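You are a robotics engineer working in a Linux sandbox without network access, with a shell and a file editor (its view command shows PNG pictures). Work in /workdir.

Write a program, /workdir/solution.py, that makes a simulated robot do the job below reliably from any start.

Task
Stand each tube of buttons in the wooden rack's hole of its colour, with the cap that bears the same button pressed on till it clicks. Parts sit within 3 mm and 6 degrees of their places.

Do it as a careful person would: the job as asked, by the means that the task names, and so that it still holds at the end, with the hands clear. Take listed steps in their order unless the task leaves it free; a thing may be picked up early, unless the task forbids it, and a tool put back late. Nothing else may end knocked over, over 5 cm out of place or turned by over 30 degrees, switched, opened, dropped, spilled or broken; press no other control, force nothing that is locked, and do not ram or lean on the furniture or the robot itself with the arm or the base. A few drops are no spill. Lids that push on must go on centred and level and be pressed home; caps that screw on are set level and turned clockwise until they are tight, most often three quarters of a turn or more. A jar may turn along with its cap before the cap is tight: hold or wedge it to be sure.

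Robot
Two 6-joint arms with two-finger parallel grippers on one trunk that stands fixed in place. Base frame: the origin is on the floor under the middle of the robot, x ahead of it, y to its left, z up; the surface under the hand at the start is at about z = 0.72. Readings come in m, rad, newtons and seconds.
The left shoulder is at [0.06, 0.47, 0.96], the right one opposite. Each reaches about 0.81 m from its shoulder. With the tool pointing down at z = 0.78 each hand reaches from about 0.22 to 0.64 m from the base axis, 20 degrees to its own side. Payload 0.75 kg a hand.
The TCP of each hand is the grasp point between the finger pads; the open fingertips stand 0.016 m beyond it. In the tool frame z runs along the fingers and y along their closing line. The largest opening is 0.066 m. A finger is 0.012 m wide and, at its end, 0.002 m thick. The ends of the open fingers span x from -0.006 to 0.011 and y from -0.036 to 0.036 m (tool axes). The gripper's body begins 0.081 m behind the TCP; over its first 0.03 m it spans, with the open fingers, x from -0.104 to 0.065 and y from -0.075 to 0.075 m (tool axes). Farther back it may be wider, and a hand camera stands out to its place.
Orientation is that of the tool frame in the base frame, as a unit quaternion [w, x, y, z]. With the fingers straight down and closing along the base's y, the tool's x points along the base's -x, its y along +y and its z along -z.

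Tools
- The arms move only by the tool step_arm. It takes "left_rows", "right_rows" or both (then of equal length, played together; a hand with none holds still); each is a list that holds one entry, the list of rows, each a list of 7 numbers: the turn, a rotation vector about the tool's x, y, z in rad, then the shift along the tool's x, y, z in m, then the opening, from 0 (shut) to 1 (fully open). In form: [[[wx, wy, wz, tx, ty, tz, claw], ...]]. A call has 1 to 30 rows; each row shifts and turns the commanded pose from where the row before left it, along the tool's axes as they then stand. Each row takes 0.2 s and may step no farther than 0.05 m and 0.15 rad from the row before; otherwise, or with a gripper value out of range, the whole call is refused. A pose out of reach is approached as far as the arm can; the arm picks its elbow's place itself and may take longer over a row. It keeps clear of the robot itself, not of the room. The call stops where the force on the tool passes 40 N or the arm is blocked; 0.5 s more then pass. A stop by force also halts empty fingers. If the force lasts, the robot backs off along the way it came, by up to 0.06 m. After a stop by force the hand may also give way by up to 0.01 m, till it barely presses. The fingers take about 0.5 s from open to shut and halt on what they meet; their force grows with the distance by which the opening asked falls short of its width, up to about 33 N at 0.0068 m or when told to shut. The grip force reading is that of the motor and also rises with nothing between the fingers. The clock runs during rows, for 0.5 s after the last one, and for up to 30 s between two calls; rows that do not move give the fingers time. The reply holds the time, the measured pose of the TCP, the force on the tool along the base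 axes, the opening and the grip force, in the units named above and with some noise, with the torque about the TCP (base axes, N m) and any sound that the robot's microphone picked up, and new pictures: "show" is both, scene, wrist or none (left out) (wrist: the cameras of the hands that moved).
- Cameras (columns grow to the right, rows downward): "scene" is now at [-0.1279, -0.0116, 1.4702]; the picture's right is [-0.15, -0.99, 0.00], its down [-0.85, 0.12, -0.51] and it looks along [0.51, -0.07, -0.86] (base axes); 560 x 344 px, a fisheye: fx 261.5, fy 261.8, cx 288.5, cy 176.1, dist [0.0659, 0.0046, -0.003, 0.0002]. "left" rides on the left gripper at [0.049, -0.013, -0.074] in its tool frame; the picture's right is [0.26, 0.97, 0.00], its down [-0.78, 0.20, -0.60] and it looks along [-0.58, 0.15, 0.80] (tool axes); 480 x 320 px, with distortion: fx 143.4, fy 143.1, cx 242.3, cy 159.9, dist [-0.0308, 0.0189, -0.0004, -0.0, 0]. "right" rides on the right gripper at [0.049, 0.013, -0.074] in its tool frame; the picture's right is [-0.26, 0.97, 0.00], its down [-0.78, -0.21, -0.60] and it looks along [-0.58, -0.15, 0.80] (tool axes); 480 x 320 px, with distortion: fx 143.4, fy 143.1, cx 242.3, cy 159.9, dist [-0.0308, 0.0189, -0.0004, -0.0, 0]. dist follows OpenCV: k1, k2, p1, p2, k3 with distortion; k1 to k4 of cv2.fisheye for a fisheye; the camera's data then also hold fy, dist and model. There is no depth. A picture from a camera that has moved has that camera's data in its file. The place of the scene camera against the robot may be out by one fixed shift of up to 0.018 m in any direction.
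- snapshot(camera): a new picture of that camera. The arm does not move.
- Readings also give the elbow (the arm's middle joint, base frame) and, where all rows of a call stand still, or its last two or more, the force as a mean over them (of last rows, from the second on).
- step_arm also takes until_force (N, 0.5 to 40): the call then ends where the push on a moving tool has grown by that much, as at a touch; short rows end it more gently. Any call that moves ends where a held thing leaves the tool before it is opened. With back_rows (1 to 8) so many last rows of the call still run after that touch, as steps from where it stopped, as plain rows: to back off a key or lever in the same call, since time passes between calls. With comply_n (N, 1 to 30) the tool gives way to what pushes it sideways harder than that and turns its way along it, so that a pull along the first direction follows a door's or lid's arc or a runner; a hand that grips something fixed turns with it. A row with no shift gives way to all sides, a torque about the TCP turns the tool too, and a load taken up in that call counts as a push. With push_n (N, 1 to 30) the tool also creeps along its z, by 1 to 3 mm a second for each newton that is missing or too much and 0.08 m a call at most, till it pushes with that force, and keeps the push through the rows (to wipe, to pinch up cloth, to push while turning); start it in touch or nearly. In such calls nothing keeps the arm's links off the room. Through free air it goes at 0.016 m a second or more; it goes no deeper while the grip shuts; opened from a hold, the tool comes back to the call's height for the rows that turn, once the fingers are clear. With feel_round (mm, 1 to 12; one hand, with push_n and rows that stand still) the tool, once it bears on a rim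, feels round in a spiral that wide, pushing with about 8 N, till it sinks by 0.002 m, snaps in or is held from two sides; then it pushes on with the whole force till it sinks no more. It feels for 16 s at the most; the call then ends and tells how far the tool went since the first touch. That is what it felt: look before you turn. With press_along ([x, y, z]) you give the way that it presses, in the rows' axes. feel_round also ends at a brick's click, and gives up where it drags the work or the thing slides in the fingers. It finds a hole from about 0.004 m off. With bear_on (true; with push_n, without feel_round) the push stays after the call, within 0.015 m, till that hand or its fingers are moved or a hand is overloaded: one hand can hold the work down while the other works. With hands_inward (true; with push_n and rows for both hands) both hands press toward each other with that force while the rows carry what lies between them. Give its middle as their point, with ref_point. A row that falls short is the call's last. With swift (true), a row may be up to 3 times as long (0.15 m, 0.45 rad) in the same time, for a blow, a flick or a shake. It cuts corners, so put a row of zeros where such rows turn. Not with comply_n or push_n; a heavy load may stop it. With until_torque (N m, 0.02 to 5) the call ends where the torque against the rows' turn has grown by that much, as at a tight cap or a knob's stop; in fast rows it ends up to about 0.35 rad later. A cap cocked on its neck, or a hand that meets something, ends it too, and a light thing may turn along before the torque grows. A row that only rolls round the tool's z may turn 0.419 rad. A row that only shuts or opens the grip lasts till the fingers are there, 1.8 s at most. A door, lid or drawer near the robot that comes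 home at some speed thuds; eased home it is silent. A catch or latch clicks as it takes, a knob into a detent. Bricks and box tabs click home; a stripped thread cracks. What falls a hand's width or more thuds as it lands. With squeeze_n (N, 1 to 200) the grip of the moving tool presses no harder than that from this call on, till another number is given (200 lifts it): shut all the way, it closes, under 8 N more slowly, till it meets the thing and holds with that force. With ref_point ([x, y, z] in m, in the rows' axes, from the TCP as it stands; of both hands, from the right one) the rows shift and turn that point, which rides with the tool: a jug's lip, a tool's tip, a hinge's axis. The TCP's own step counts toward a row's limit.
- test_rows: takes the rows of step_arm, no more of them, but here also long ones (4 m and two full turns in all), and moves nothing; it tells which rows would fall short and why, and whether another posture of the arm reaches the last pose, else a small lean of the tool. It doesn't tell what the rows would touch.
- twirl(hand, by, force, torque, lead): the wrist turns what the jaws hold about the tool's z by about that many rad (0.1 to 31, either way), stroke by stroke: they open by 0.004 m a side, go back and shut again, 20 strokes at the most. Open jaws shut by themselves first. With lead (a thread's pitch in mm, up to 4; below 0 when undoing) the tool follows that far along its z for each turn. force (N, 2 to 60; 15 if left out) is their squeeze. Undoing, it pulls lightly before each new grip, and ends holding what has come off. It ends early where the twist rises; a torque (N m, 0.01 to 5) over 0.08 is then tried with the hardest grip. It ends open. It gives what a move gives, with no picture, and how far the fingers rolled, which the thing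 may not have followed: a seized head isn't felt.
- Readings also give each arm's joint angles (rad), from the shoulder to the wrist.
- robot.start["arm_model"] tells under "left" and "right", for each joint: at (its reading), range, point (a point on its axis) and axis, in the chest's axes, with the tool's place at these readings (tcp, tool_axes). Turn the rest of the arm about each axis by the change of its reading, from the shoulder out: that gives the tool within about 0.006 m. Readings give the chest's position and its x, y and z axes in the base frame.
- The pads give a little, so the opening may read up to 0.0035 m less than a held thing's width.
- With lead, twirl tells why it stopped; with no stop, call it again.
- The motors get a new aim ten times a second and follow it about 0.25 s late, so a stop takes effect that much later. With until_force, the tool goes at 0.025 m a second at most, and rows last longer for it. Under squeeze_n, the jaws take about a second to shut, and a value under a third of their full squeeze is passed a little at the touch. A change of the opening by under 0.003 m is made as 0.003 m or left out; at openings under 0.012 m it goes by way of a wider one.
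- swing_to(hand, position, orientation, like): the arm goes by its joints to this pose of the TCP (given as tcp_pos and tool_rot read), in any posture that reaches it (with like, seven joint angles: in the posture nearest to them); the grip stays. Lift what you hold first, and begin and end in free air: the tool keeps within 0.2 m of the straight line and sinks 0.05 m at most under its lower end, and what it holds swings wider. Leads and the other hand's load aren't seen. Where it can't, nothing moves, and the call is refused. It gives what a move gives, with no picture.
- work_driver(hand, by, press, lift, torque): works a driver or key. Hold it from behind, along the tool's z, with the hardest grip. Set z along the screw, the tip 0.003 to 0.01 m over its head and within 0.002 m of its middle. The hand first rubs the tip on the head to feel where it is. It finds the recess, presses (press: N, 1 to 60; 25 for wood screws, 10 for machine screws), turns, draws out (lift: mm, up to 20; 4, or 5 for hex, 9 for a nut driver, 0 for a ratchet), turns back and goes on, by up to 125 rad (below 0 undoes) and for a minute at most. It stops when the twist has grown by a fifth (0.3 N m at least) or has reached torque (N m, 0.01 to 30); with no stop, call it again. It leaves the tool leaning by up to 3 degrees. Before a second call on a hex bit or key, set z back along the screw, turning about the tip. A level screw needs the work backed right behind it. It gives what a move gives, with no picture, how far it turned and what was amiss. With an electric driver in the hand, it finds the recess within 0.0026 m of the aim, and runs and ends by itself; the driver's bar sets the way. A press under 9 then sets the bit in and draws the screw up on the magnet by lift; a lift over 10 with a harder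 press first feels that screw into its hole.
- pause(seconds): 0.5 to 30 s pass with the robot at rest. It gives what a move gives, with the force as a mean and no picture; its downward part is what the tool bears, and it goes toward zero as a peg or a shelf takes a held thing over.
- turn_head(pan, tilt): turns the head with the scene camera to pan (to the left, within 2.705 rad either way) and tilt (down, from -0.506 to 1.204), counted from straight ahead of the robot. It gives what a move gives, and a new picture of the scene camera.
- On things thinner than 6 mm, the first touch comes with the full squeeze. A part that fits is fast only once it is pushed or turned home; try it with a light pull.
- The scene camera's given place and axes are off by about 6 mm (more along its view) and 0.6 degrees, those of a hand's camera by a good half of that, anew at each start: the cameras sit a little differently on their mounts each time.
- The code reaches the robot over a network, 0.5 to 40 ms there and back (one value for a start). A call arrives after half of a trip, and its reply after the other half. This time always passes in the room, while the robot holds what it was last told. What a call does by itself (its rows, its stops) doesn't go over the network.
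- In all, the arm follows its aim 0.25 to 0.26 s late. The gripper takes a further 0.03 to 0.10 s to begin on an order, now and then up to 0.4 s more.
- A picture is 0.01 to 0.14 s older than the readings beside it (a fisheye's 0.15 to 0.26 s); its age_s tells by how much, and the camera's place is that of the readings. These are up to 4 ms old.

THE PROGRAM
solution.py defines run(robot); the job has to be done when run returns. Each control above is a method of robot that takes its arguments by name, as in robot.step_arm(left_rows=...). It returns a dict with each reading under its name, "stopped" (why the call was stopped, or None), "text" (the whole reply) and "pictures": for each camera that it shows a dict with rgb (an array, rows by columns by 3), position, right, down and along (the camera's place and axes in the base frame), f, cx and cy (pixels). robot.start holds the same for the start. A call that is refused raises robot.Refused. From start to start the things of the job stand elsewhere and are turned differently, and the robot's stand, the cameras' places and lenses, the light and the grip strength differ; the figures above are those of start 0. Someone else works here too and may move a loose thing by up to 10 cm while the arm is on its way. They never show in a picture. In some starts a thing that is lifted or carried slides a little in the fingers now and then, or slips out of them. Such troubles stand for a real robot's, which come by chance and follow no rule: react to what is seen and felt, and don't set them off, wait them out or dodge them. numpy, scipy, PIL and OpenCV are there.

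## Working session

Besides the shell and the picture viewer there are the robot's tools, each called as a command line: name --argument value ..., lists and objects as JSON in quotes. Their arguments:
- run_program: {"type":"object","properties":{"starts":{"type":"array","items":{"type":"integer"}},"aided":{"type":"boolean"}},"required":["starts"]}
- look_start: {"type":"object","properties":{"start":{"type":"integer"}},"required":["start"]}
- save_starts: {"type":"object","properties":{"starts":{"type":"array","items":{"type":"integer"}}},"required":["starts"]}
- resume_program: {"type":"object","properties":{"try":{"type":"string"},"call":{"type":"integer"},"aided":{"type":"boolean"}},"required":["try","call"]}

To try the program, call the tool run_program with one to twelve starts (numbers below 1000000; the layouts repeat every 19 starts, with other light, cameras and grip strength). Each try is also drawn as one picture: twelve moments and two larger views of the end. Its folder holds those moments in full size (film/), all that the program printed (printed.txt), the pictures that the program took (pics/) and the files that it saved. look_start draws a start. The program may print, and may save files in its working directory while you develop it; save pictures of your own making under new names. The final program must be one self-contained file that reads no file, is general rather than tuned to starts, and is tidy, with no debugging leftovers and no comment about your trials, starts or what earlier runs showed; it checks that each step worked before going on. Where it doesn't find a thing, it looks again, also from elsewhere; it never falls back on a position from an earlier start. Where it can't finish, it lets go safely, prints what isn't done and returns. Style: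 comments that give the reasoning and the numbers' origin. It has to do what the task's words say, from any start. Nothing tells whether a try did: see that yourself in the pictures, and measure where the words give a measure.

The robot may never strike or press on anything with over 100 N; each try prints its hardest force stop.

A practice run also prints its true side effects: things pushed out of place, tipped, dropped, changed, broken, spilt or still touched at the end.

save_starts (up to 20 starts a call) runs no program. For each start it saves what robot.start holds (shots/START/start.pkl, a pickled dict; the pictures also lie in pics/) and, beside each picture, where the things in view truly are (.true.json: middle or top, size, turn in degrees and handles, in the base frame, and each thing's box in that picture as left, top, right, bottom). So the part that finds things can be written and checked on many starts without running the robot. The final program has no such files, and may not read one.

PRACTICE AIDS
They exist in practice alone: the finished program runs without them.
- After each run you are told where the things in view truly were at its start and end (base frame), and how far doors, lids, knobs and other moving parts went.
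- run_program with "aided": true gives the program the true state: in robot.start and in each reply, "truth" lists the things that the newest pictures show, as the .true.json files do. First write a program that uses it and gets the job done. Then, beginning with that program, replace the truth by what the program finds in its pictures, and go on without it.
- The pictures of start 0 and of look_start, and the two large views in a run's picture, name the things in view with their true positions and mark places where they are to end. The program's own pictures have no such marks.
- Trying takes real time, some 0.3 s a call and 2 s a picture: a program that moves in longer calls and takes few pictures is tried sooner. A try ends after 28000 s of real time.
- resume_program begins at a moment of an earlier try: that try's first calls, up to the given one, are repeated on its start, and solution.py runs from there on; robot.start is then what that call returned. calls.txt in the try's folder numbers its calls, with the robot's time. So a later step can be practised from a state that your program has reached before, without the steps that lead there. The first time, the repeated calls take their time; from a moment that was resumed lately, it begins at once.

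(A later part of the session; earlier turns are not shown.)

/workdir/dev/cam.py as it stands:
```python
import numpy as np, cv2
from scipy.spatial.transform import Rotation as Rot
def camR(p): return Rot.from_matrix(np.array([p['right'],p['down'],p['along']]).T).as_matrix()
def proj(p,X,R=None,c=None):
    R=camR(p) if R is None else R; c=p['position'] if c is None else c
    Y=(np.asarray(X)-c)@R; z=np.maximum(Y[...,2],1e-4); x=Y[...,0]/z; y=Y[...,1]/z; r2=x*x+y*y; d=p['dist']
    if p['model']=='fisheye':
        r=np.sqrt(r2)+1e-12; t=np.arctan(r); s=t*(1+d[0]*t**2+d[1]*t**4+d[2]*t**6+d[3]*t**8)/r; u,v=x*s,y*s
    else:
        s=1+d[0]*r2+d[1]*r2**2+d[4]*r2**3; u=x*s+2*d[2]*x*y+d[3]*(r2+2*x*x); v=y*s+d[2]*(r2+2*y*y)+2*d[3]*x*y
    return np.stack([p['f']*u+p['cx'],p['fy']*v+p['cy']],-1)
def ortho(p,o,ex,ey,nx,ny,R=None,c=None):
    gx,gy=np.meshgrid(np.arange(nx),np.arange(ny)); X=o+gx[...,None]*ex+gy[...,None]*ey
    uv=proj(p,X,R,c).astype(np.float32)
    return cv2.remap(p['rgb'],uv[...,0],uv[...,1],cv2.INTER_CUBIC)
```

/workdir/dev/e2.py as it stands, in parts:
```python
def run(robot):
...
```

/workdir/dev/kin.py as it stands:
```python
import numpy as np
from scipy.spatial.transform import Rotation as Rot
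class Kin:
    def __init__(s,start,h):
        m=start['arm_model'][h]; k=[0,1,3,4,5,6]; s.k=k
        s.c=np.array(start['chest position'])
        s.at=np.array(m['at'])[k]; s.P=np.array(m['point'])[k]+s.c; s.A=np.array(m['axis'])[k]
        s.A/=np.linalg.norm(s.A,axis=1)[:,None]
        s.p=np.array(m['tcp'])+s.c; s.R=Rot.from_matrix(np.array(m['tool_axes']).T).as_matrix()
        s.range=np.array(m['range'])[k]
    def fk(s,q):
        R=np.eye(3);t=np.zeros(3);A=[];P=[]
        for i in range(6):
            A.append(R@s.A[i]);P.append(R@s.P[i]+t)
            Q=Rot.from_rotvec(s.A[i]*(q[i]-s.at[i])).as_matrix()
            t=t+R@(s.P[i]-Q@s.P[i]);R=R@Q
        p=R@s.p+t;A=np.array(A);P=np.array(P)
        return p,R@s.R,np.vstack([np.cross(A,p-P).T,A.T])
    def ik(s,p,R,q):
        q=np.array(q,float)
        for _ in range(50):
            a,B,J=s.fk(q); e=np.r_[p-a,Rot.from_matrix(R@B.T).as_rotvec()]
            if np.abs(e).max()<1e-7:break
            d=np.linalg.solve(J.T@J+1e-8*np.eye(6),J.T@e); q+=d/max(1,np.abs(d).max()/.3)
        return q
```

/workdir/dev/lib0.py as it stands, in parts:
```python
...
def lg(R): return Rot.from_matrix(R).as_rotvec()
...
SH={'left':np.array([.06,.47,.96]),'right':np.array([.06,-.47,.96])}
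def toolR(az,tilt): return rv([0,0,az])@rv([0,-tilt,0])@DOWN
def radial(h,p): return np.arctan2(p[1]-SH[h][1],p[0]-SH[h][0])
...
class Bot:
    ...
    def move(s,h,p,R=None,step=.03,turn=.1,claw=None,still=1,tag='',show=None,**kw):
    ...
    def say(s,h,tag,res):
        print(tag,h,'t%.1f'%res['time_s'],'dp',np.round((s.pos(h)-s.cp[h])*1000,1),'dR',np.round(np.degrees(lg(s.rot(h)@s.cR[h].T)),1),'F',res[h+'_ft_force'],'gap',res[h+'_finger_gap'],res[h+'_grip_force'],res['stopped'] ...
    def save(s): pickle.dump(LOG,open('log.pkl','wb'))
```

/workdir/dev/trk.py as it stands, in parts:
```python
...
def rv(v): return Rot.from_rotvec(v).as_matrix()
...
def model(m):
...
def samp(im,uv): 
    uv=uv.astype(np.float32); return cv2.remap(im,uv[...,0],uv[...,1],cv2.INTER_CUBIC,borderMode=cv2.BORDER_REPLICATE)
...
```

View /workdir/view/a.png

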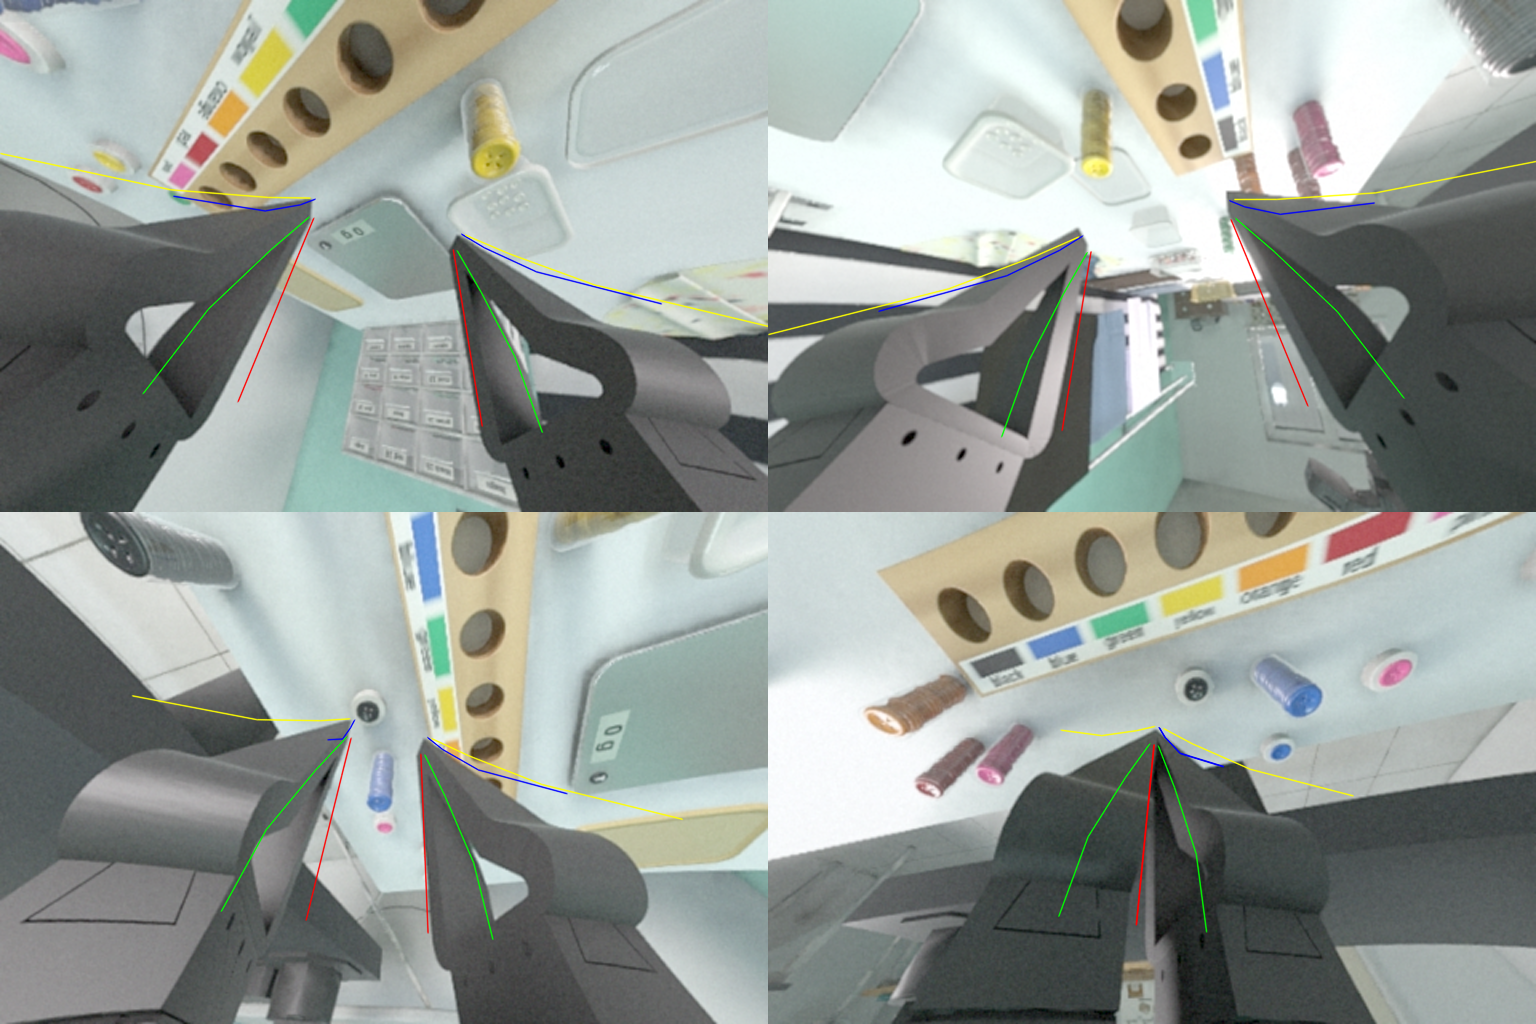

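```bash
cd /workdir; cat > dev/trk2.py <<'EOF'
from trk import *
def fmask(r,h):
    p=r['pictures'][h]; q=r[h+'_tool_rot']; R=Rot.from_quat([*q[1:],q[0]]).as_matrix(); o=np.array(r[h+'_tcp_pos']); g=r[h+'_finger_gap']/2
    M=np.zeros(p['rgb'].shape[:2],np.uint8)
    for sg in(1,-1):
        X=[[x,sg*(g+t),z] for z,x0,x1,th in[(.018,-.006,.007,.003),(-.03,-.016,.019,.02),(-.062,-.024,.026,.026)] for x in(x0,x1) for t in(-.002,th)]+[[-.03,sg*(g-.002),-.1],[-.03,sg*(g+.03),-.1]]
        uv=proj(dict(p,dist=np.zeros(5)),o+np.array(X)@R.T); cv2.fillConvexPoly(M,cv2.convexHull(np.int32(np.clip(uv,-3000,3000))),1)
    return cv2.dilate(M,np.ones((7,7)))==0
def feats(p,sig):
    im=np.log(cv2.GaussianBlur(p['rgb'].astype(np.float32),(0,0),sig)+12)
    return np.stack([im[...,0],im.min(2),im[...,2]])
CH=np.array([0,1,2,2,1])
def coarse2(p,R,c,free,m,piv,sc0=1):
    P,N,K=model(m); k=np.nonzero(((K==0)&(np.arange(len(K))%2==0))|((K==1)&(np.abs(N[:,0])>.5))|((K==3)&((np.arange(len(K))%2==0)|(np.abs(N[:,0])>.5)))|((K==2)&(np.arange(len(K))%3==0)))[0]
    P,N,K=P[k],N[k],K[k]; H,W=free.shape; rng=np.random.default_rng(0); el=np.zeros((1,6))
    for sc,d in((1,.006),(.45,.005),(.25,.004),(.12,.003),(.06,.002)):
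        if sc>sc0: continue
        F=feats(p,1.); F[:,~free]=np.nan; F=np.pad(F,((0,0),(1,1),(1,1)),constant_values=np.nan)
        n=6000 if sc==1 else 2500
        x=el[rng.integers(len(el),size=n)]+rng.normal(size=(n,6))*np.r_[[.05]*3,[.005]*3]*sc; x[:len(el)]=el
        Q=Rot.from_rotvec(x[:,:3]).as_matrix(); Rs=Q@R; cs=piv+Q@(c-piv)+x[:,3:]; v=[]
        for sg in(1,-1):
            Y=((P+sg*d*N)[None]-cs[:,None])@Rs; uv=proj(p,Y.astype(np.float32),np.eye(3,dtype=np.float32),np.float32(0))
            v.append(F[CH[K][None],np.clip(np.round(uv[...,1])+1,0,H+1).astype(int),np.clip(np.round(uv[...,0])+1,0,W+1).astype(int)])
        s=np.nansum(np.clip(v[0]-v[1],-.3,.3)-.08,1); el=x[np.argsort(-s)[:12]]
    Q=rv(el[0,:3]); return Q@R,piv+Q@(c-piv)+el[0,3:]
def measure2(p,F,free,R,c,P,N,K,L):
    H,W=free.shape
    T=np.cross([0,0,1.],N); uv=proj(p,P,R,c); t=proj(p,P+T*1e-4,R,c)-uv; t/=np.linalg.norm(t,axis=1)[:,None]+1e-12
    n=np.c_[t[:,1],-t[:,0]]; ppm=((proj(p,P+N*1e-4,R,c)-uv)*n).sum(1)*10; n*=np.sign(ppm)[:,None]; ppm=np.abs(ppm)
    s=np.arange(-L-1,L+1.01,.25)
    pr=sum(samp(F,uv[:,None]+s[None,:,None]*n[:,None]+o*t[:,None]) for o in(-1,0,1))/3
    f=np.where((K==0)[:,None],pr[...,0],np.where((K==1)[:,None]|(K==4)[:,None],pr.min(2),pr[...,2]))
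    g=(f[:,6:]-f[:,:-6]); sg=s[3:-3]; k=np.clip((g*np.exp(-.5*(sg/(1.5*L))**2)).argmax(1),1,len(sg)-2); i=np.arange(len(k))
    a,b,cc=g[i,k-1],g[i,k],g[i,k+1]; d=sg[k]+.25*np.clip(.5*(a-cc)/(a-2*b+cc-1e-6),-1,1)
    ok=(b>7)&(uv[:,0]>3)&(uv[:,0]<W-4)&(uv[:,1]>3)&(uv[:,1]<H-4)&((P-c)@R[:,2]>.02)&(np.abs(d)<L)&(ppm>.25)
    ok&=free[np.clip(uv[:,1],0,H-1).astype(int),np.clip(uv[:,0],0,W-1).astype(int)]
    return uv+d[:,None]*n,n,ok,ppm
def track2(p,R,c,free,m,Ls=(4,3,2,1.5,1.5)):
    P,N,K=model(m); F=p['rgb'].astype(np.float32)
    for L in Ls:
        q,n,ok,ppm=measure2(p,F,free,R,c,P,N,K,L)
        f=lambda x:((proj(p,P[ok],rv(x[:3])@R,c+x[3:]*.1)-q[ok])*n[ok]).sum(1)
        s=least_squares(f,np.zeros(6),loss='cauchy',f_scale=L/5); R=rv(s.x[:3])@R;c=c+s.x[3:]*.1
    return R,c,(q,n,ok,ppm),s.fun
M1=dict(pitch=.0525,vh=.012,r=.0161,lu=.186,lv0=-.0395,lv1=-.0103,pw=.021,pv0=-.0255,pv1=-.0127,ppitch=.0525,pu=0.)
EOF
cat > dev/a6.py <<'EOF'
import sys,pickle; sys.path.insert(0,'dev')
from lib0 import *; from trk2 import *
np.set_printoptions(precision=2,suppress=True,linewidth=200,floatmode='fixed')
L=pickle.load(open('runs/004_start2/log.pkl','rb'))
Q=rv([0,0,np.radians(-90)]);o=np.array([.445,.02,.764]); V=[]
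for t,r in L[1:]:
    if t[0]!='v' or not r.get('pictures'): continue
    h=list(r['pictures'])[0]
    p=r['pictures'][h]; R0=Q.T@camR(p); c0=Q.T@(p['position']-o); tcp=np.array(r[h+'_tcp_pos']); free=fmask(r,h)
    R,c=coarse2(p,R0,c0,free,M1,Q.T@(tcp-o))
    R,c,ms,res=track2(p,R,c,free,M1)
    dR=Q@R@R0.T@Q.T; true=Q@c+o+dR@(tcp-p['position'])
    print(h,'%-4s'%t,len(res),'%.2f'%np.median(np.abs(res)),'rot',np.degrees(lg(dR)),'tcp err',(true-tcp)*1e3)
    V.append(dict(h=h,r=r,p=p,R=R,c=c,ms=ms,free=free,res=res))
pickle.dump(V,open('dev/V2.pkl','wb'))
EOF
time python3 dev/a6.py
```

```text
left v0   329 0.20 rot [-0.51  2.27  2.07] tcp err [-1.27 13.25 -1.41]
left v1   297 0.25 rot [-0.69  0.56  1.83] tcp err [-5.98 15.25 -5.57]
left v2   293 0.27 rot [-0.92  3.93  0.56] tcp err [ 7.67 15.21  2.93]
left v3   244 0.21 rot [-1.48  1.15  1.41] tcp err [-0.41 12.92 -1.15]
left v4   365 0.25 rot [-0.16  7.13  0.94] tcp err [14.78 15.13  8.47]
left v5   204 0.27 rot [-1.57  5.04  1.07] tcp err [10.74 13.47 -9.25]
left v6   237 0.18 rot [-1.32  2.48  1.31] tcp err [ 0.54 13.52 -1.34]
left v7   374 0.23 rot [-0.36  1.36  2.80] tcp err [ 0.78 16.51 -5.65]
left v8   328 0.25 rot [0.11 3.68 0.72] tcp err [ 3.34 12.58  6.40]
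left v9   278 0.21 rot [-0.64  2.80  1.55] tcp err [-0.63 10.88  2.56]
left v10  375 0.24 rot [-1.52  3.74  0.81] tcp err [ 6.39 12.46  2.36]
left v11  315 0.22 rot [-2.53  2.33  0.69] tcp err [ 1.64  9.21 -2.01]
left v12  253 0.23 rot [-2.56  1.64  0.84] tcp err [-1.65 10.22 -2.61]
left v13  392 0.25 rot [0.25 3.23 1.87] tcp err [ 2.90 13.74  1.46]
left v14  326 0.22 rot [-2.57  2.16  0.98] tcp err [ 0.37  8.91 -2.66]
left v15  287 0.26 rot [-2.43  7.25  0.60] tcp err [16.78 16.09 -4.29]
left v16  258 0.25 rot [-2.66  2.24  0.85] tcp err [4.51 7.25 2.48]
left v17  299 0.17 rot [-2.62  1.83  1.24] tcp err [ 0.03  8.27 -2.12]
left v18  258 0.17 rot [-1.11  1.84  1.41] tcp err [-1.63 13.23  1.25]
left v19  281 0.21 rot [-1.32  1.10  1.22] tcp err [-3.41 14.77 -3.55]
left v20  428 0.23 rot [-0.60  1.97  2.25] tcp err [-0.64 14.85 -4.35]
left v21  231 0.35 rot [-4.45  3.16  0.71] tcp err [  2.21  14.94 -12.38]
right v0   271 0.27 rot [ 0.03 -1.54  2.89] tcp err [0.65 4.34 2.34]
right v1   306 0.38 rot [ 0.43 -0.06  3.42] tcp err [6.49 7.18 0.18]
right v2   365 0.33 rot [ 0.30 -3.52  3.52] tcp err [-9.44 10.92  5.71]
right v3   160 0.28 rot [ 1.68 -3.36  2.09] tcp err [-2.89  5.94 -5.09]
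right v4   318 0.35 rot [ 0.18 -2.04  4.00] tcp err [-0.84 10.67  1.91]
right v5   236 0.27 rot [-0.06 -2.01  2.07] tcp err [-1.14  7.40  7.54]
right v6   281 0.25 rot [-0.15 -3.01  2.41] tcp err [-3.07  6.04  6.50]
right v7   373 0.27 rot [ 0.84 -2.61  3.81] tcp err [-5.37  6.07  7.42]
right v8   351 0.31 rot [ 0.99 -2.74  4.22] tcp err [-7.18  7.96  6.49]
right v9   425 0.26 rot [-0.22 -0.36  4.49] tcp err [-8.53 13.60  7.42]
right v10  243 0.37 rot [-0.78 -1.49  2.96] tcp err [ 3.02  9.18 -5.17]
right v11  210 0.26 rot [ 0.86 -4.37  2.60] tcp err [-6.02  8.91 -3.04]
right v12  219 0.30 rot [ 0.39 -1.32  3.02] tcp err [-5.66 10.75 11.86]
right v13  412 0.24 rot [ 0.01 -0.98  4.29] tcp err [-4.16 10.95  8.94]
right v14  237 0.32 rot [ 0.42 -1.88  3.68] tcp err [-2.33 11.05  1.98]
right v15  263 0.29 rot [ 0.24 -3.82  4.23] tcp err [-2.39  9.06  2.60]
right v16  301 0.28 rot [-0.07 -2.53  3.18] tcp err [-7.90 10.39  8.25]
right v17  185 0.20 rot [-0.43 -3.55  3.59] tcp err [-0.15  5.93  2.67]
right v18  162 0.25 rot [ 0.11 -3.42  1.95] tcp err [-1.10  1.38  0.28]
right v19  303 0.25 rot [ 0.40 -0.32  2.68] tcp err [6.13 4.53 7.06]
right v20  242 0.28 rot [1.10 0.74 3.22] tcp err [ 8.49  3.73 -0.93]
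right v21  374 0.27 rot [-0.32 -0.89  3.99] tcp err [-0.52  9.94  5.05]
real	0m41.829s
user	0m37.487s
sys	0m3.749s
```

```bash
cd /workdir; cat > dev/a7.py <<'EOF'
import sys,pickle; sys.path.insert(0,'dev')
from lib0 import *; from trk2 import *
V=pickle.load(open('dev/V2.pkl','rb')); out=[]
P,N,K=model(M1)
for i in (4,20,31):
    v=V[i]; s=1/3500
    im=ortho(v['p'],np.array([-.2,.05,0]),np.array([s,0,0]),np.array([0,-s,0]),1400,370,v['R'],v['c'])[:,:,::-1].copy()
    for X,ok in zip(P,v['ms'][2]): cv2.circle(im,(int(round((X[0]+.2)/s)),int(round((.05-X[1])/s))),1,(0,255,0) if ok else (0,0,255),-1)
    out.append(im)
cv2.imwrite('view/a.png',np.vstack(out))
EOF
python3 dev/a7.py
```

```text
(no output)
```

View /workdir/view/a.png

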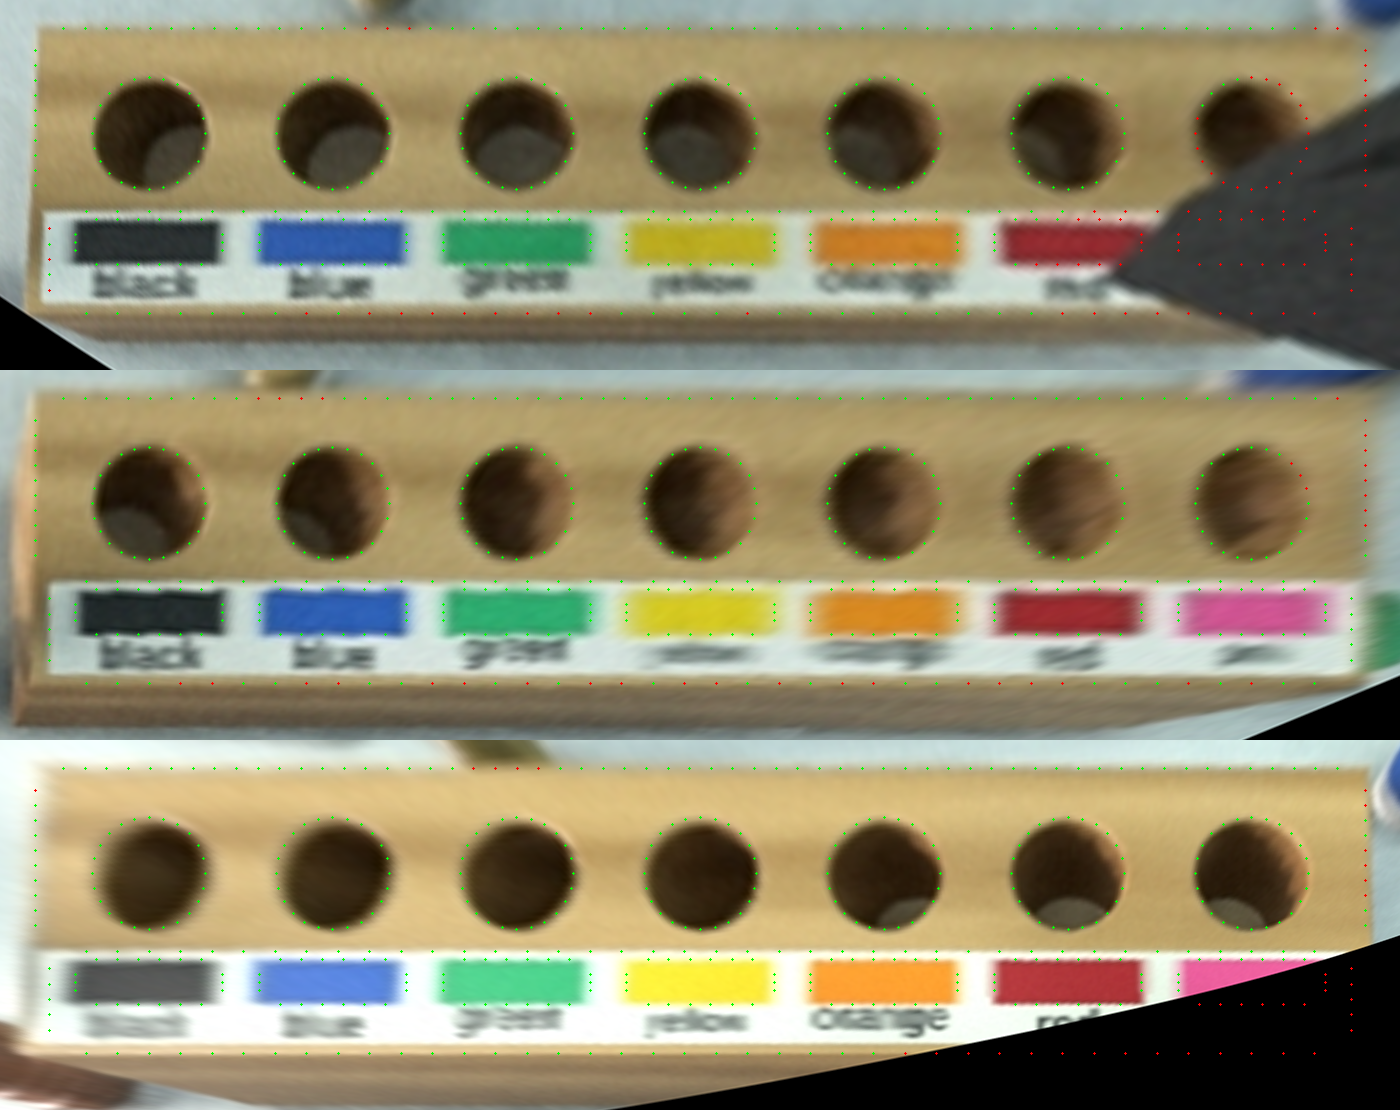

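```bash
cd /workdir; cat > dev/a8.py <<'EOF'
import sys,pickle; sys.path.insert(0,'dev')
from lib0 import *; import trk, trk2; from trk2 import *
np.set_printoptions(precision=2,suppress=True,linewidth=200,floatmode='fixed')
V=pickle.load(open('dev/V2.pkl','rb'))
m=dict(pitch=.0524,vh=.011,r=.0161,lu=.186,lv0=-.0394,lv1=-.0119,pw=.021,pv0=-.0276,pv1=-.0144,ppitch=.0524,pu=0.,lz=0.,hz=0.,b0=0.,b1=0.,b2=0.,b3=0.,b4=0.)
keys=list(m)
def model2(m):
    P,N,K=trk.model(m); P[:,2]=np.where(K==0,m['hz'],np.where(K==3,0,m['lz'])); return P,N,K
trk2.model=model2
def resid(v,mod,m,y):
    P,N,K=mod; q,n,ok,_=v['ms']; b=np.array([m['b%d'%i] for i in range(5)])*1000
    return ((proj(v['p'],P[ok],rv(y[:3])@v['R'],v['c']+y[3:])-q[ok])*n[ok]).sum(1)+b[K[ok]]
for it in range(5):
    for v in V: v['R'],v['c'],v['ms'],v['res']=track2(v['p'],v['R'],v['c'],v['free'],m,(2,1.5,1.5) if it<2 else (1.2,))
    for j in range(4):
        mod=model2(m); ms=[dict(m,**{k:m[k]+1e-5}) for k in keys]; mods=[model2(x) for x in ms]
        S=np.eye(len(keys))*1e4; g=np.zeros(len(keys)); keep=[]; allr=[]
        for v in V:
            r=resid(v,mod,m,np.zeros(6)); w=1/np.sqrt(1+(r/.3)**2); allr.append(r)
            A=np.array([(resid(v,a,b,np.zeros(6))-r)/1e-5 for a,b in zip(mods,ms)]).T*w[:,None]
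            B=np.array([(resid(v,mod,m,e*1e-6)-r)/1e-6 for e in np.eye(6)]).T*w[:,None]
            Bi=np.linalg.pinv(B); A2=A-B@(Bi@A); S+=A2.T@A2; g+=A2.T@(r*w); keep.append((Bi,A,r*w))
        d=-np.linalg.solve(S,g); m={k:m[k]+x for k,x in zip(keys,d)}
        for v,(Bi,A,r) in zip(V,keep):
            y=-Bi@(r+A@d); v['R']=rv(y[:3])@v['R']; v['c']=v['c']+y[3:]
    print({k:float(round(v*1e3,2)) for k,v in m.items()},np.median(np.abs(np.concatenate(allr))))
Q=rv([0,0,np.radians(-90)]);o=np.array([.445,.02,.764])
for v in V:
    h=v['h'];p=v['p'];tcp=np.array(v['r'][h+'_tcp_pos']); dR=Q@v['R']@camR(p).T; true=Q@v['c']+o+dR@(tcp-p['position'])
    if V.index(v)%3==0 if False else True: v['s']='%s rot %s tcp %s'%(h,np.degrees(lg(dR)),(true-tcp)*1e3)
for v in V[::3]: print(v['s'])
pickle.dump((V,m),open('dev/V2b.pkl','wb'))
EOF
time python3 dev/a8.py
```

```text
{'pitch': 52.24, 'vh': 9.89, 'r': 16.37, 'lu': 185.23, 'lv0': -38.99, 'lv1': -13.16, 'pw': 20.76, 'pv0': -28.06, 'pv1': -14.82, 'ppitch': 52.25, 'pu': 0.31, 'lz': 0.5, 'hz': -0.36, 'b0': -0.35, 'b1': -0.16, 'b2': -0.46, 'b3': -0.07, 'b4': -0.6} 0.11295599731569111
{'pitch': 52.22, 'vh': 9.78, 'r': 16.39, 'lu': 185.18, 'lv0': -39.05, 'lv1': -13.26, 'pw': 20.7, 'pv0': -28.11, 'pv1': -14.87, 'ppitch': 52.24, 'pu': 0.37, 'lz': 0.6, 'hz': -0.28, 'b0': -0.36, 'b1': -0.13, 'b2': -0.46, 'b3': -0.07, 'b4': -0.63} 0.11399134328744515
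{'pitch': 52.21, 'vh': 9.77, 'r': 16.39, 'lu': 185.18, 'lv0': -39.07, 'lv1': -13.25, 'pw': 20.69, 'pv0': -28.11, 'pv1': -14.87, 'ppitch': 52.24, 'pu': 0.37, 'lz': 0.57, 'hz': -0.32, 'b0': -0.36, 'b1': -0.13, 'b2': -0.45, 'b3': -0.09, 'b4': -0.64} 0.11000512669725879
{'pitch': 52.23, 'vh': 9.77, 'r': 16.4, 'lu': 185.23, 'lv0': -39.09, 'lv1': -13.25, 'pw': 20.69, 'pv0': -28.12, 'pv1': -14.87, 'ppitch': 52.25, 'pu': 0.37, 'lz': 0.58, 'hz': -0.3, 'b0': -0.37, 'b1': -0.13, 'b2': -0.45, 'b3': -0.07, 'b4': -0.64} 0.1086709787380708
{'pitch': 52.2, 'vh': 9.75, 'r': 16.38, 'lu': 185.15, 'lv0': -39.08, 'lv1': -13.25, 'pw': 20.67, 'pv0': -28.11, 'pv1': -14.86, 'ppitch': 52.22, 'pu': 0.37, 'lz': 0.56, 'hz': -0.32, 'b0': -0.36, 'b1': -0.12, 'b2': -0.44, 'b3': -0.11, 'b4': -0.65} 0.11031149453032041
left rot [-0.13  2.61  2.30] tcp [-3.41 11.77 -0.10]
left rot [-0.80  3.07  1.40] tcp [ 0.71 12.78 -0.25]
left rot [-0.84  3.07  1.53] tcp [-0.77 12.00  0.08]
left rot [-0.29  3.01  1.65] tcp [-2.75  9.74  2.47]
left rot [-2.04  2.95  1.15] tcp [-1.04  8.98  0.03]
left rot [-0.77  2.96  0.93] tcp [ 1.59 12.58  2.29]
left rot [-0.67  3.63  1.48] tcp [ 0.23 11.73  1.26]
left rot [-2.07  3.24  0.78] tcp [ 1.81 12.97 -0.02]
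right rot [ 0.37 -3.54  3.49] tcp [-10.59  10.72   4.74]
right rot [ 0.49 -3.61  2.03] tcp [-6.94  6.11  2.11]
right rot [ 0.53 -3.72  3.79] tcp [-10.83   9.97   4.52]
right rot [-0.59 -4.23  2.63] tcp [-8.35  7.17  4.46]
right rot [-0.51 -3.64  3.52] tcp [-9.77 10.96  6.80]
right rot [-1.08 -3.63  3.52] tcp [-3.18  6.91  5.19]
right rot [-0.28 -3.81  2.97] tcp [-4.88  6.53  3.28]
real	0m12.332s
user	0m12.155s
sys	0m0.185s
```

```bash
cd /workdir; cat > dev/a9.py <<'EOF'
import sys,pickle; sys.path.insert(0,'dev')
from lib0 import *; import trk, trk2; from trk2 import *; from kin import Kin
np.set_printoptions(precision=2,suppress=True,linewidth=200,floatmode='fixed')
V,m=pickle.load(open('dev/V2b.pkl','rb')); L=pickle.load(open('runs/004_start2/log.pkl','rb'))
Q=rv([0,0,np.radians(-90)]);o=np.array([.445,.02,.764]); sc=52/52.2
P,N,K=trk.model(m)
for h in('left','right'):
    Kn=Kin(L[0][1],h); W=[v for v in V if v['h']==h]; A=[];y=[];I=[];info=[];extra=[]
    for v in W:
        r=v['r'];p=v['p'];q=np.array(r[h+'_joint angles'])[Kn.k]; tcp,R,J=Kn.fk(q)
        Rt=Q@v['R']; ct=Q@v['c']*sc+o; dR=Rt@camR(p).T
        e=np.r_[ct+dR@(tcp-p['position'])-tcp,lg(dR)]
        qq,n,ok,_=v['ms']; X=P[ok]@Q.T*sc+o; tt=tcp+e[:3]
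        f=lambda x:(proj(p,X,rv(x[3:])@Rt,tt+rv(x[3:])@(ct-tt)+x[:3])*n[ok]).sum(1)
        B=np.array([(f(d*1e-6)-f(d*0))/1e-6 for d in np.eye(6)]).T/.5
        C=np.linalg.inv(B.T@B); I.append(C)
        w=tcp-.2*R[:,2]; el=np.array(r[h+'_elbow']); g=np.array([0,0,-1.])
        Jc=np.block([[R,np.zeros((3,3))],[np.zeros((3,3)),R]])
        # gravity levers: hand (mass near wrist+0.07z), forearm, upper arm
        ax=J[3:].T; piv=[SH[h],SH[h],el,w,w,w]; hand=w+.07*R[:,2]
        tau=np.array([ax[i]@np.cross(hand-piv[i],g)*1.0+(ax[i]@np.cross((w+el)/2-piv[i],g)*1.0 if i<3 else 0)+(ax[i]@np.cross((SH[h]+el)/2-piv[i],g)*1.5 if i<2 else 0) for i in range(6)])*9.8
        qc=Kn.ik(*r['cmd'][h],q)
        A.append(dict(off=J,mount=Jc,base=np.block([[np.eye(3),-np.cross(np.eye(3),tcp-SH[h])*-1],[np.zeros((3,3)),np.eye(3)]]),grav=(J*tau)[:,1:5],scale=J*(q-Kn.at),back=J*np.sign(qc-q-[0,-.008,0,0,-.003,0]),sin=np.hstack([J*np.sin(q),J*np.cos(q)]),gsign=J*np.tanh(tau/.05))); y.append(e)
    print(h,'meas sd',np.sqrt(np.median([np.diag(C) for C in I],0))*[1e3,1e3,1e3,57,57,57])
    for use in(['off'],['off','mount'],['off','mount','base'],['off','mount','grav'],['off','mount','back'],['off','mount','scale'],['off','mount','base','grav'],['off','mount','base','grav','back'],['off','mount','base','grav','scale'],['off','mount','base','grav','gsign']):
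        a=[np.hstack([x[k] for k in use]) for x in A]; Wt=[np.linalg.cholesky(np.linalg.inv(C+np.diag([.0002**2]*3+[.001**2]*3))).T for C in I]
        AA=np.vstack([w@x for w,x in zip(Wt,a)]); yy=np.concatenate([w@x for w,x in zip(Wt,y)])
        pr=np.concatenate([{'off':[.05]*6,'mount':[.003]*3+[.007]*3,'base':[.003]*3+[.01]*3,'grav':[.02]*4,'scale':[.02]*6,'back':[.01]*6,'gsign':[.02]*6}[k] for k in use])
        x=np.linalg.solve(AA.T@AA+np.diag(pr**-2),AA.T@yy); res=np.array([e-b@x for e,b in zip(y,a)])
        print(' ',use,'chi %.2f'%np.sqrt(np.mean((AA@x-yy)**2)),'rms',res.std(0)*[1e3,1e3,1e3,57,57,57]); 
        if len(use)>3 or 'back' in use: print('      ',np.round(x*1e3,1).tolist())
EOF
time python3 dev/a9.py
```

```text
left meas sd [0.75 0.36 0.53 0.14 0.32 0.05]
  ['off'] chi 3.48 rms [2.10 1.36 1.33 0.27 0.32 0.14]
  ['off', 'mount'] chi 2.35 rms [0.94 1.01 1.09 0.26 0.22 0.06]
  ['off', 'mount', 'base'] chi 1.02 rms [0.72 0.55 0.83 0.18 0.25 0.07]
  ['off', 'mount', 'grav'] chi 2.07 rms [0.78 1.07 0.86 0.24 0.21 0.08]
  ['off', 'mount', 'back'] chi 2.17 rms [0.92 0.99 1.09 0.26 0.23 0.07]
       [-22.9, -1.5, -6.4, 37.3, 39.7, -5.7, 3.6, 1.8, -0.5, 4.8, -2.7, 0.1, -0.4, -0.8, -0.3, -1.3, -0.4, -1.1]
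  ['off', 'mount', 'scale'] chi 1.88 rms [0.91 0.99 0.83 0.23 0.21 0.07]
  ['off', 'mount', 'base', 'grav'] chi 1.00 rms [0.70 0.57 0.84 0.18 0.25 0.07]
       [-4.3, -6.4, 3.5, 39.3, 40.2, 18.5, 5.6, 1.2, -1.9, -1.3, -4.6, -0.4, 9.0, 0.9, 0.8, -0.4, -3.2, -8.5, -0.2, 0.6, -9.4, -0.9]
  ['off', 'mount', 'base', 'grav', 'back'] chi 0.94 rms [0.68 0.56 0.82 0.18 0.25 0.06]
       [-4.9, -5.7, 5.5, 40.2, 40.9, 17.1, 5.4, 1.0, -1.9, -0.5, -4.8, -0.3, 9.4, 1.2, 1.4, -0.2, -4.0, -7.8, -0.3, 0.3, -7.4, -4.8, -0.3, -0.2, -0.6, -0.1, -0.9, -0.6]
  ['off', 'mount', 'base', 'grav', 'scale'] chi 0.90 rms [0.70 0.58 0.77 0.20 0.25 0.05]
       [-3.1, 3.0, -15.6, 41.7, 43.1, 17.2, 4.9, 1.1, -2.6, -1.7, -3.4, -0.3, 7.0, 2.8, 1.0, 0.9, -4.6, -9.5, -0.4, 2.5, 0.1, -2.7, -6.1, 1.6, 4.2, -1.0, 1.3, -3.4]
  ['off', 'mount', 'base', 'grav', 'gsign'] chi 0.99 rms [0.71 0.55 0.84 0.19 0.25 0.07]
       [-4.8, -6.4, 3.2, 39.5, 40.6, 18.0, 5.7, 1.3, -1.9, -1.2, -4.1, -0.4, 8.9, 0.7, 0.6, -0.4, -3.2, -8.5, -0.2, 0.5, 0.2, -0.5, 0.0, -1.0, 0.5, -1.4, -0.3, -0.0]
right meas sd [0.52 0.26 0.33 0.10 0.21 0.05]
  ['off'] chi 3.69 rms [0.65 1.87 1.39 0.28 0.25 0.15]
  ['off', 'mount'] chi 2.45 rms [0.59 1.15 1.25 0.16 0.20 0.07]
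  ['off', 'mount', 'base'] chi 1.15 rms [0.64 0.44 0.84 0.15 0.27 0.08]
  ['off', 'mount', 'grav'] chi 1.99 rms [0.49 1.18 0.89 0.17 0.19 0.08]
  ['off', 'mount', 'back'] chi 2.11 rms [0.54 1.05 1.04 0.19 0.20 0.09]
       [24.5, -7.9, 14.0, -38.7, -42.7, -19.7, 2.3, 2.5, -2.9, 4.9, -6.8, -0.4, 0.5, 1.0, 0.4, 1.5, 1.3, 1.0]
  ['off', 'mount', 'scale'] chi 1.62 rms [0.57 0.93 0.82 0.17 0.21 0.10]
  ['off', 'mount', 'base', 'grav'] chi 1.05 rms [0.59 0.47 0.82 0.15 0.25 0.07]
       [14.1, 1.2, -7.9, -39.4, -39.2, -31.7, 0.3, 1.9, -3.9, 3.0, -3.5, -0.6, -7.8, -0.4, -1.1, 0.4, 0.5, -2.7, 0.4, 0.8, 5.3, -8.3]
  ['off', 'mount', 'base', 'grav', 'back'] chi 1.03 rms [0.59 0.47 0.80 0.15 0.24 0.07]
       [14.1, 2.0, -8.3, -39.9, -39.4, -31.6, 0.4, 1.8, -3.6, 2.8, -3.9, -0.6, -8.0, -0.4, -1.2, -0.0, 0.9, -2.7, 0.3, 0.9, 5.8, -7.8, 0.0, 0.2, -0.1, -0.3, -0.2, 0.1]
  ['off', 'mount', 'base', 'grav', 'scale'] chi 0.95 rms [0.57 0.48 0.81 0.16 0.25 0.07]
       [15.4, -5.1, 19.4, -41.0, -43.2, -30.7, 0.5, 2.0, -4.2, 3.7, -3.1, -0.6, -5.5, 1.6, -2.7, 2.6, 1.3, -3.9, -0.2, -1.6, 1.1, -12.6, 5.7, 0.2, -7.8, 1.9, -3.8, 2.4]
  ['off', 'mount', 'base', 'grav', 'gsign'] chi 1.04 rms [0.59 0.47 0.82 0.15 0.25 0.07]
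       [14.0, 1.0, -6.8, -39.4, -39.8, -31.8, 0.3, 1.9, -3.9, 2.9, -3.3, -0.6, -7.9, -0.5, -1.2, 0.3, 0.5, -2.8, 0.4, 0.8, 7.9, -8.5, 0.0, 0.2, -1.1, -0.4, 0.7, 0.2]
real	0m1.066s
user	0m0.999s
sys	0m0.151s
```

```bash
cd /workdir; cat > dev/a10.py <<'EOF'
import sys,pickle; sys.path.insert(0,'dev')
from lib0 import *; from kin import Kin
np.set_printoptions(precision=1,suppress=True,linewidth=200,floatmode='fixed')
for run,h in(('003_start0','left'),('004_start2','left'),('004_start2','right')):
    L=pickle.load(open(f'runs/{run}/log.pkl','rb')); K=Kin(L[0][1],h); qp=K.at; D=[]
    for t,r in L[1:]:
        if h+'_joint angles' not in r or t in('r',) or t.startswith('shape'): continue
        q=np.array(r[h+'_joint angles'])[K.k]; p,R,J=K.fk(q)
        if np.abs(q-qp).max()<.002: continue
        qc=K.ik(*r['cmd'][h],q)
        if np.abs(qc-q).max()<.06: D.append((q,q-qp,qc-q,J,np.r_[r[h+'_ft_force'],r[h+'_torque']],R))
        qp=q
    q,dq,e,J,F,R=[np.array(x) for x in zip(*D)]
    print(run,h,len(q))
    for j in range(6):
        print('  j',j,'up %.1f +- %.1f'%(e[dq[:,j]>.02,j].mean()*1e3,e[dq[:,j]>.02,j].std()*1e3),'down %.1f +- %.1f'%(e[dq[:,j]<-.02,j].mean()*1e3,e[dq[:,j]<-.02,j].std()*1e3))
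    if run[2]=='4':
        for s in(1,-1):
            k=dq[:,1]*s>.02; o=np.argsort(J[k,2,1]); print('   lever',J[k,2,1][o]*100,'\n   e',e[k,1][o]*1e3)
    for name,fn in dict(full=lambda J,F,R:J.T@F,wrist=lambda J,F,R:J.T@np.r_[F[:3],F[3:]+np.cross(-.2*R[:,2],F[:3])],fonly=lambda J,F,R:J[:3].T@F[:3],tonly=lambda J,F,R:J[3:].T@F[3:],wf=lambda J,F,R:J.T@np.r_[F[:3],np.cross(-.2*R[:,2],F[:3])]).items():
        tau=np.array([fn(*x) for x in zip(J,F,R)]); out=''
        for j in range(6):
            c=np.polyfit(e[:,j],tau[:,j],1); out+=' | %6.1f r%.2f'%(c[0],np.corrcoef(e[:,j],tau[:,j])[0,1])
        print('  %-6s'%name,out)
EOF
python3 dev/a10.py 2>&1 | grep -v Warn
```

```text
  print('  j',j,'up %.1f +- %.1f'%(e[dq[:,j]>.02,j].mean()*1e3,e[dq[:,j]>.02,j].std()*1e3),'down %.1f +- %.1f'%(e[dq[:,j]<-.02,j].mean()*1e3,e[dq[:,j]<-.02,j].std()*1e3))
  ret = ret.dtype.type(ret / rcount)
  ret = _var(a, axis=axis, dtype=dtype, out=out, ddof=ddof,
  arrmean = um.true_divide(arrmean, div, out=arrmean,
  ret = ret.dtype.type(ret / rcount)
003_start0 left 33
  j 0 up 3.2 +- 0.8 down -1.9 +- 1.1
  j 1 up 11.4 +- 2.7 down -31.6 +- 2.9
  j 2 up 8.7 +- 3.7 down -7.6 +- 3.8
  j 3 up nan +- nan down nan +- nan
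  j 4 up 0.7 +- 1.2 down -8.5 +- 3.5
  j 5 up nan +- nan down -4.0 +- 0.0
  full    | -118.4 r-0.66 |  -26.7 r-0.22 | -517.3 r-0.92 |    0.8 r0.05 |  386.4 r0.71 |    4.3 r0.46
  wrist   | -100.0 r-0.66 | -136.0 r-0.98 | -207.8 r-0.93 |   -3.5 r-0.25 |  -57.3 r-0.78 |    4.3 r0.46
  fonly   | -110.6 r-0.64 |  -22.4 r-0.17 | -548.6 r-0.93 |    4.3 r0.21 |  443.4 r0.75 |    0.0 r0.25
  tonly   |   -7.8 r-0.65 |   -4.3 r-0.22 |   31.3 r0.73 |   -3.5 r-0.25 |  -57.0 r-0.78 |    4.3 r0.46
  wf      |  -92.2 r-0.64 | -131.7 r-0.98 | -239.2 r-0.93 |   -0.0 r-0.21 |   -0.2 r-0.62 |    0.0 r0.22
004_start2 left 45
  j 0 up 1.4 +- 4.7 down -1.4 +- 2.7
  j 1 up 11.7 +- 4.6 down -23.9 +- 9.9
  j 2 up 5.8 +- 9.8 down -14.4 +- 4.1
  j 3 up 5.9 +- 10.5 down -0.1 +- 6.5
  j 4 up 4.5 +- 3.6 down -3.3 +- 9.5
  j 5 up 0.4 +- 8.5 down -6.6 +- 11.0
   lever [-58.3 -58.2 -56.6 -55.9 -54.4 -52.6 -52.4 -49.1 -43.0] 
   e [11.1 12.3 12.4 16.6 11.0 14.7  2.4 18.1  6.4]
   lever [-61.5 -59.2 -53.6 -48.3 -45.5 -43.1 -42.9 -42.0 -41.2 -39.6 -39.4 -39.0 -29.7 -23.9] 
   e [-32.9 -45.5 -32.6 -26.6 -35.9 -19.8 -15.9 -25.8 -26.0 -16.7 -17.2 -18.8 -13.0  -7.8]
  full    |   13.1 r0.14 |   27.3 r0.36 | -237.6 r-0.65 |    1.2 r0.06 |   88.0 r0.24 |    1.2 r0.31
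  wrist   |   -6.4 r-0.09 | -123.5 r-0.89 |  -84.5 r-0.70 |    0.1 r0.01 |  -25.6 r-0.54 |    1.2 r0.32
  fonly   |   19.6 r0.19 |   37.9 r0.42 | -256.6 r-0.66 |    1.2 r0.05 |  113.5 r0.28 |   -0.0 r-0.03
  tonly   |   -6.4 r-0.32 |  -10.6 r-0.53 |   19.0 r0.64 |    0.1 r0.01 |  -25.5 r-0.54 |    1.2 r0.31
  wf      |    0.1 r0.00 | -112.9 r-0.85 | -103.4 r-0.72 |    0.0 r0.02 |   -0.1 r-0.32 |    0.0 r0.20
004_start2 right 34
  j 0 up 4.2 +- 1.9 down 0.1 +- 6.3
  j 1 up 13.0 +- 5.2 down -22.7 +- 8.6
  j 2 up 4.7 +- 6.3 down -8.9 +- 9.0
  j 3 up -7.6 +- 8.8 down -12.8 +- 11.4
  j 4 up 4.0 +- 4.7 down -3.9 +- 7.8
  j 5 up 13.7 +- 8.7 down 7.4 +- 8.5
   lever [-66.9 -65.3 -61.3 -60.8 -58.9 -58.6 -57.7 -56.7 -55.3 -54.1 -53.6 -53.2] 
   e [16.4 14.4 17.2  7.7 17.4 23.1  3.4  8.9  8.9 13.7  9.6 15.0]
   lever [-59.3 -56.5 -52.3 -51.1 -50.0 -49.0 -48.7 -47.3 -42.5 -29.2 -24.0] 
   e [-27.7 -27.5 -24.4 -29.5 -34.1 -20.1 -28.3 -25.3 -20.0  -6.5  -6.6]
  full    |   -3.2 r-0.05 |   10.3 r0.13 | -282.9 r-0.58 |   -5.1 r-0.25 |  106.0 r0.24 |    1.8 r0.45
  wrist   |    3.0 r0.09 | -132.7 r-0.91 |  -91.6 r-0.56 |   -0.8 r-0.13 |  -42.2 r-0.77 |    1.8 r0.44
  fonly   |   -3.1 r-0.04 |   15.3 r0.16 | -295.4 r-0.58 |   -4.3 r-0.21 |  148.1 r0.32 |    0.1 r0.47
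  tonly   |   -0.2 r-0.02 |   -5.0 r-0.24 |   12.5 r0.33 |   -0.8 r-0.13 |  -42.1 r-0.77 |    1.8 r0.43
  wf      |    3.2 r0.09 | -127.7 r-0.91 | -104.1 r-0.56 |    0.0 r0.06 |   -0.1 r-0.31 |    0.0 r0.38
```

```bash
cd /workdir; sed -i 's/^        print(tag,h,/        if VERB: print(tag,h,/; s/^LOG=\[\]/LOG=[]; VERB=False/' dev/lib0.py; cat > dev/e3.py <<'EOF'
def run(robot):
    b=Bot(robot)
    try:
        for h,sg in(('left',1),('right',-1)):
            K=Kin(robot.start,h)
            p=np.array([.52,.06*sg,.90]); R=toolR(radial(h,p),.55)
            b.move(h,p,R,tag='go')
            for i in range(3): b.move(h,p,R,tag='rest')
            q0=K.ik(p,R,np.array(b.last[h+'_joint angles'])[K.k])
            st=np.array([1.2,5,3,3,3,3])*1e-3
            for j in ([[0,1,2,3,4,5],[1],[2],[0,3],[4,5]] if h=='left' else [[0,1,2,3,4,5]]):
                m=np.zeros(6); m[j]=1
                for k in [*range(1,9),*range(7,-9,-1),*range(-7,1)]:
                    p,R,_=K.fk(q0+st*k*m); b.move(h,p,R,still=0,tag='j%s'%j)
            b.move(h,[.3,.3*sg,1.0],toolR(0,0),tag='up')
    finally: b.save()
EOF
cat dev/lib0.py dev/kin.py dev/e3.py > solution.py
```

```text
(no output)
```

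run_program --starts '[3]'

```text
start 3: the program ran to its end; ended at 158 s after 202 calls; force stops 0; side effects: none; picture: runs/005_start3/film.png
truly, at the start (base frame, m): tube rack middle [0.56, -0.078, 0.742], turned -94.0 degrees; black button tube middle [0.463, 0.099, 0.76], turned -22.0 degrees; blue button tube middle [0.41, 0.064, 0.76], turned -99.0 degrees; green button tube middle [0.445, 0.006, 0.76], turned 167.0 degrees; yellow button tube middle [0.471, 0.308, 0.76], turned 16.0 degrees; orange button tube middle [0.588, 0.161, 0.76], turned -64.0 degrees; red button tube middle [0.407, 0.167, 0.76], turned -32.0 degrees; pink button tube middle [0.464, 0.227, 0.76], turned -116.0 degrees; black button cap middle [0.43, -0.397, 0.728], turned 9.0 degrees; blue button cap middle [0.378, -0.039, 0.728], turned -147.0 degrees; green button cap middle [0.539, -0.391, 0.728], turned -140.0 degrees; yellow button cap middle [0.401, -0.192, 0.728], turned 2.0 degrees; orange button cap middle [0.462, -0.329, 0.728], turned -179.0 degrees; red button cap middle [0.493, -0.467, 0.728], turned 124.0 degrees; pink button cap middle [0.431, -0.253, 0.728], turned -170.0 degrees; sorting tub lid middle [0.685, 0.125, 0.723], turned -6.0 degrees
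truly, at the end (base frame, m): tube rack middle [0.56, -0.078, 0.742], turned -94.0 degrees; black button tube middle [0.463, 0.099, 0.76], turned -22.0 degrees; blue button tube middle [0.41, 0.064, 0.76], turned -99.0 degrees; green button tube middle [0.445, 0.006, 0.76], turned 167.0 degrees; yellow button tube middle [0.471, 0.308, 0.76], turned 16.0 degrees; orange button tube middle [0.588, 0.161, 0.76], turned -64.0 degrees; red button tube middle [0.407, 0.167, 0.76], turned -32.0 degrees; pink button tube middle [0.464, 0.227, 0.76], turned -116.0 degrees; black button cap middle [0.43, -0.397, 0.728], turned 9.0 degrees; blue button cap middle [0.378, -0.039, 0.728], turned -147.0 degrees; green button cap middle [0.539, -0.391, 0.728], turned -140.0 degrees; yellow button cap middle [0.401, -0.192, 0.728], turned 2.0 degrees; orange button cap middle [0.462, -0.329, 0.728], turned -179.0 degrees; red button cap middle [0.493, -0.467, 0.728], turned 124.0 degrees; pink button cap middle [0.431, -0.253, 0.728], turned -170.0 degrees; thread spool middle [0.62, -0.31, 0.741], turned -90.0 degrees
```

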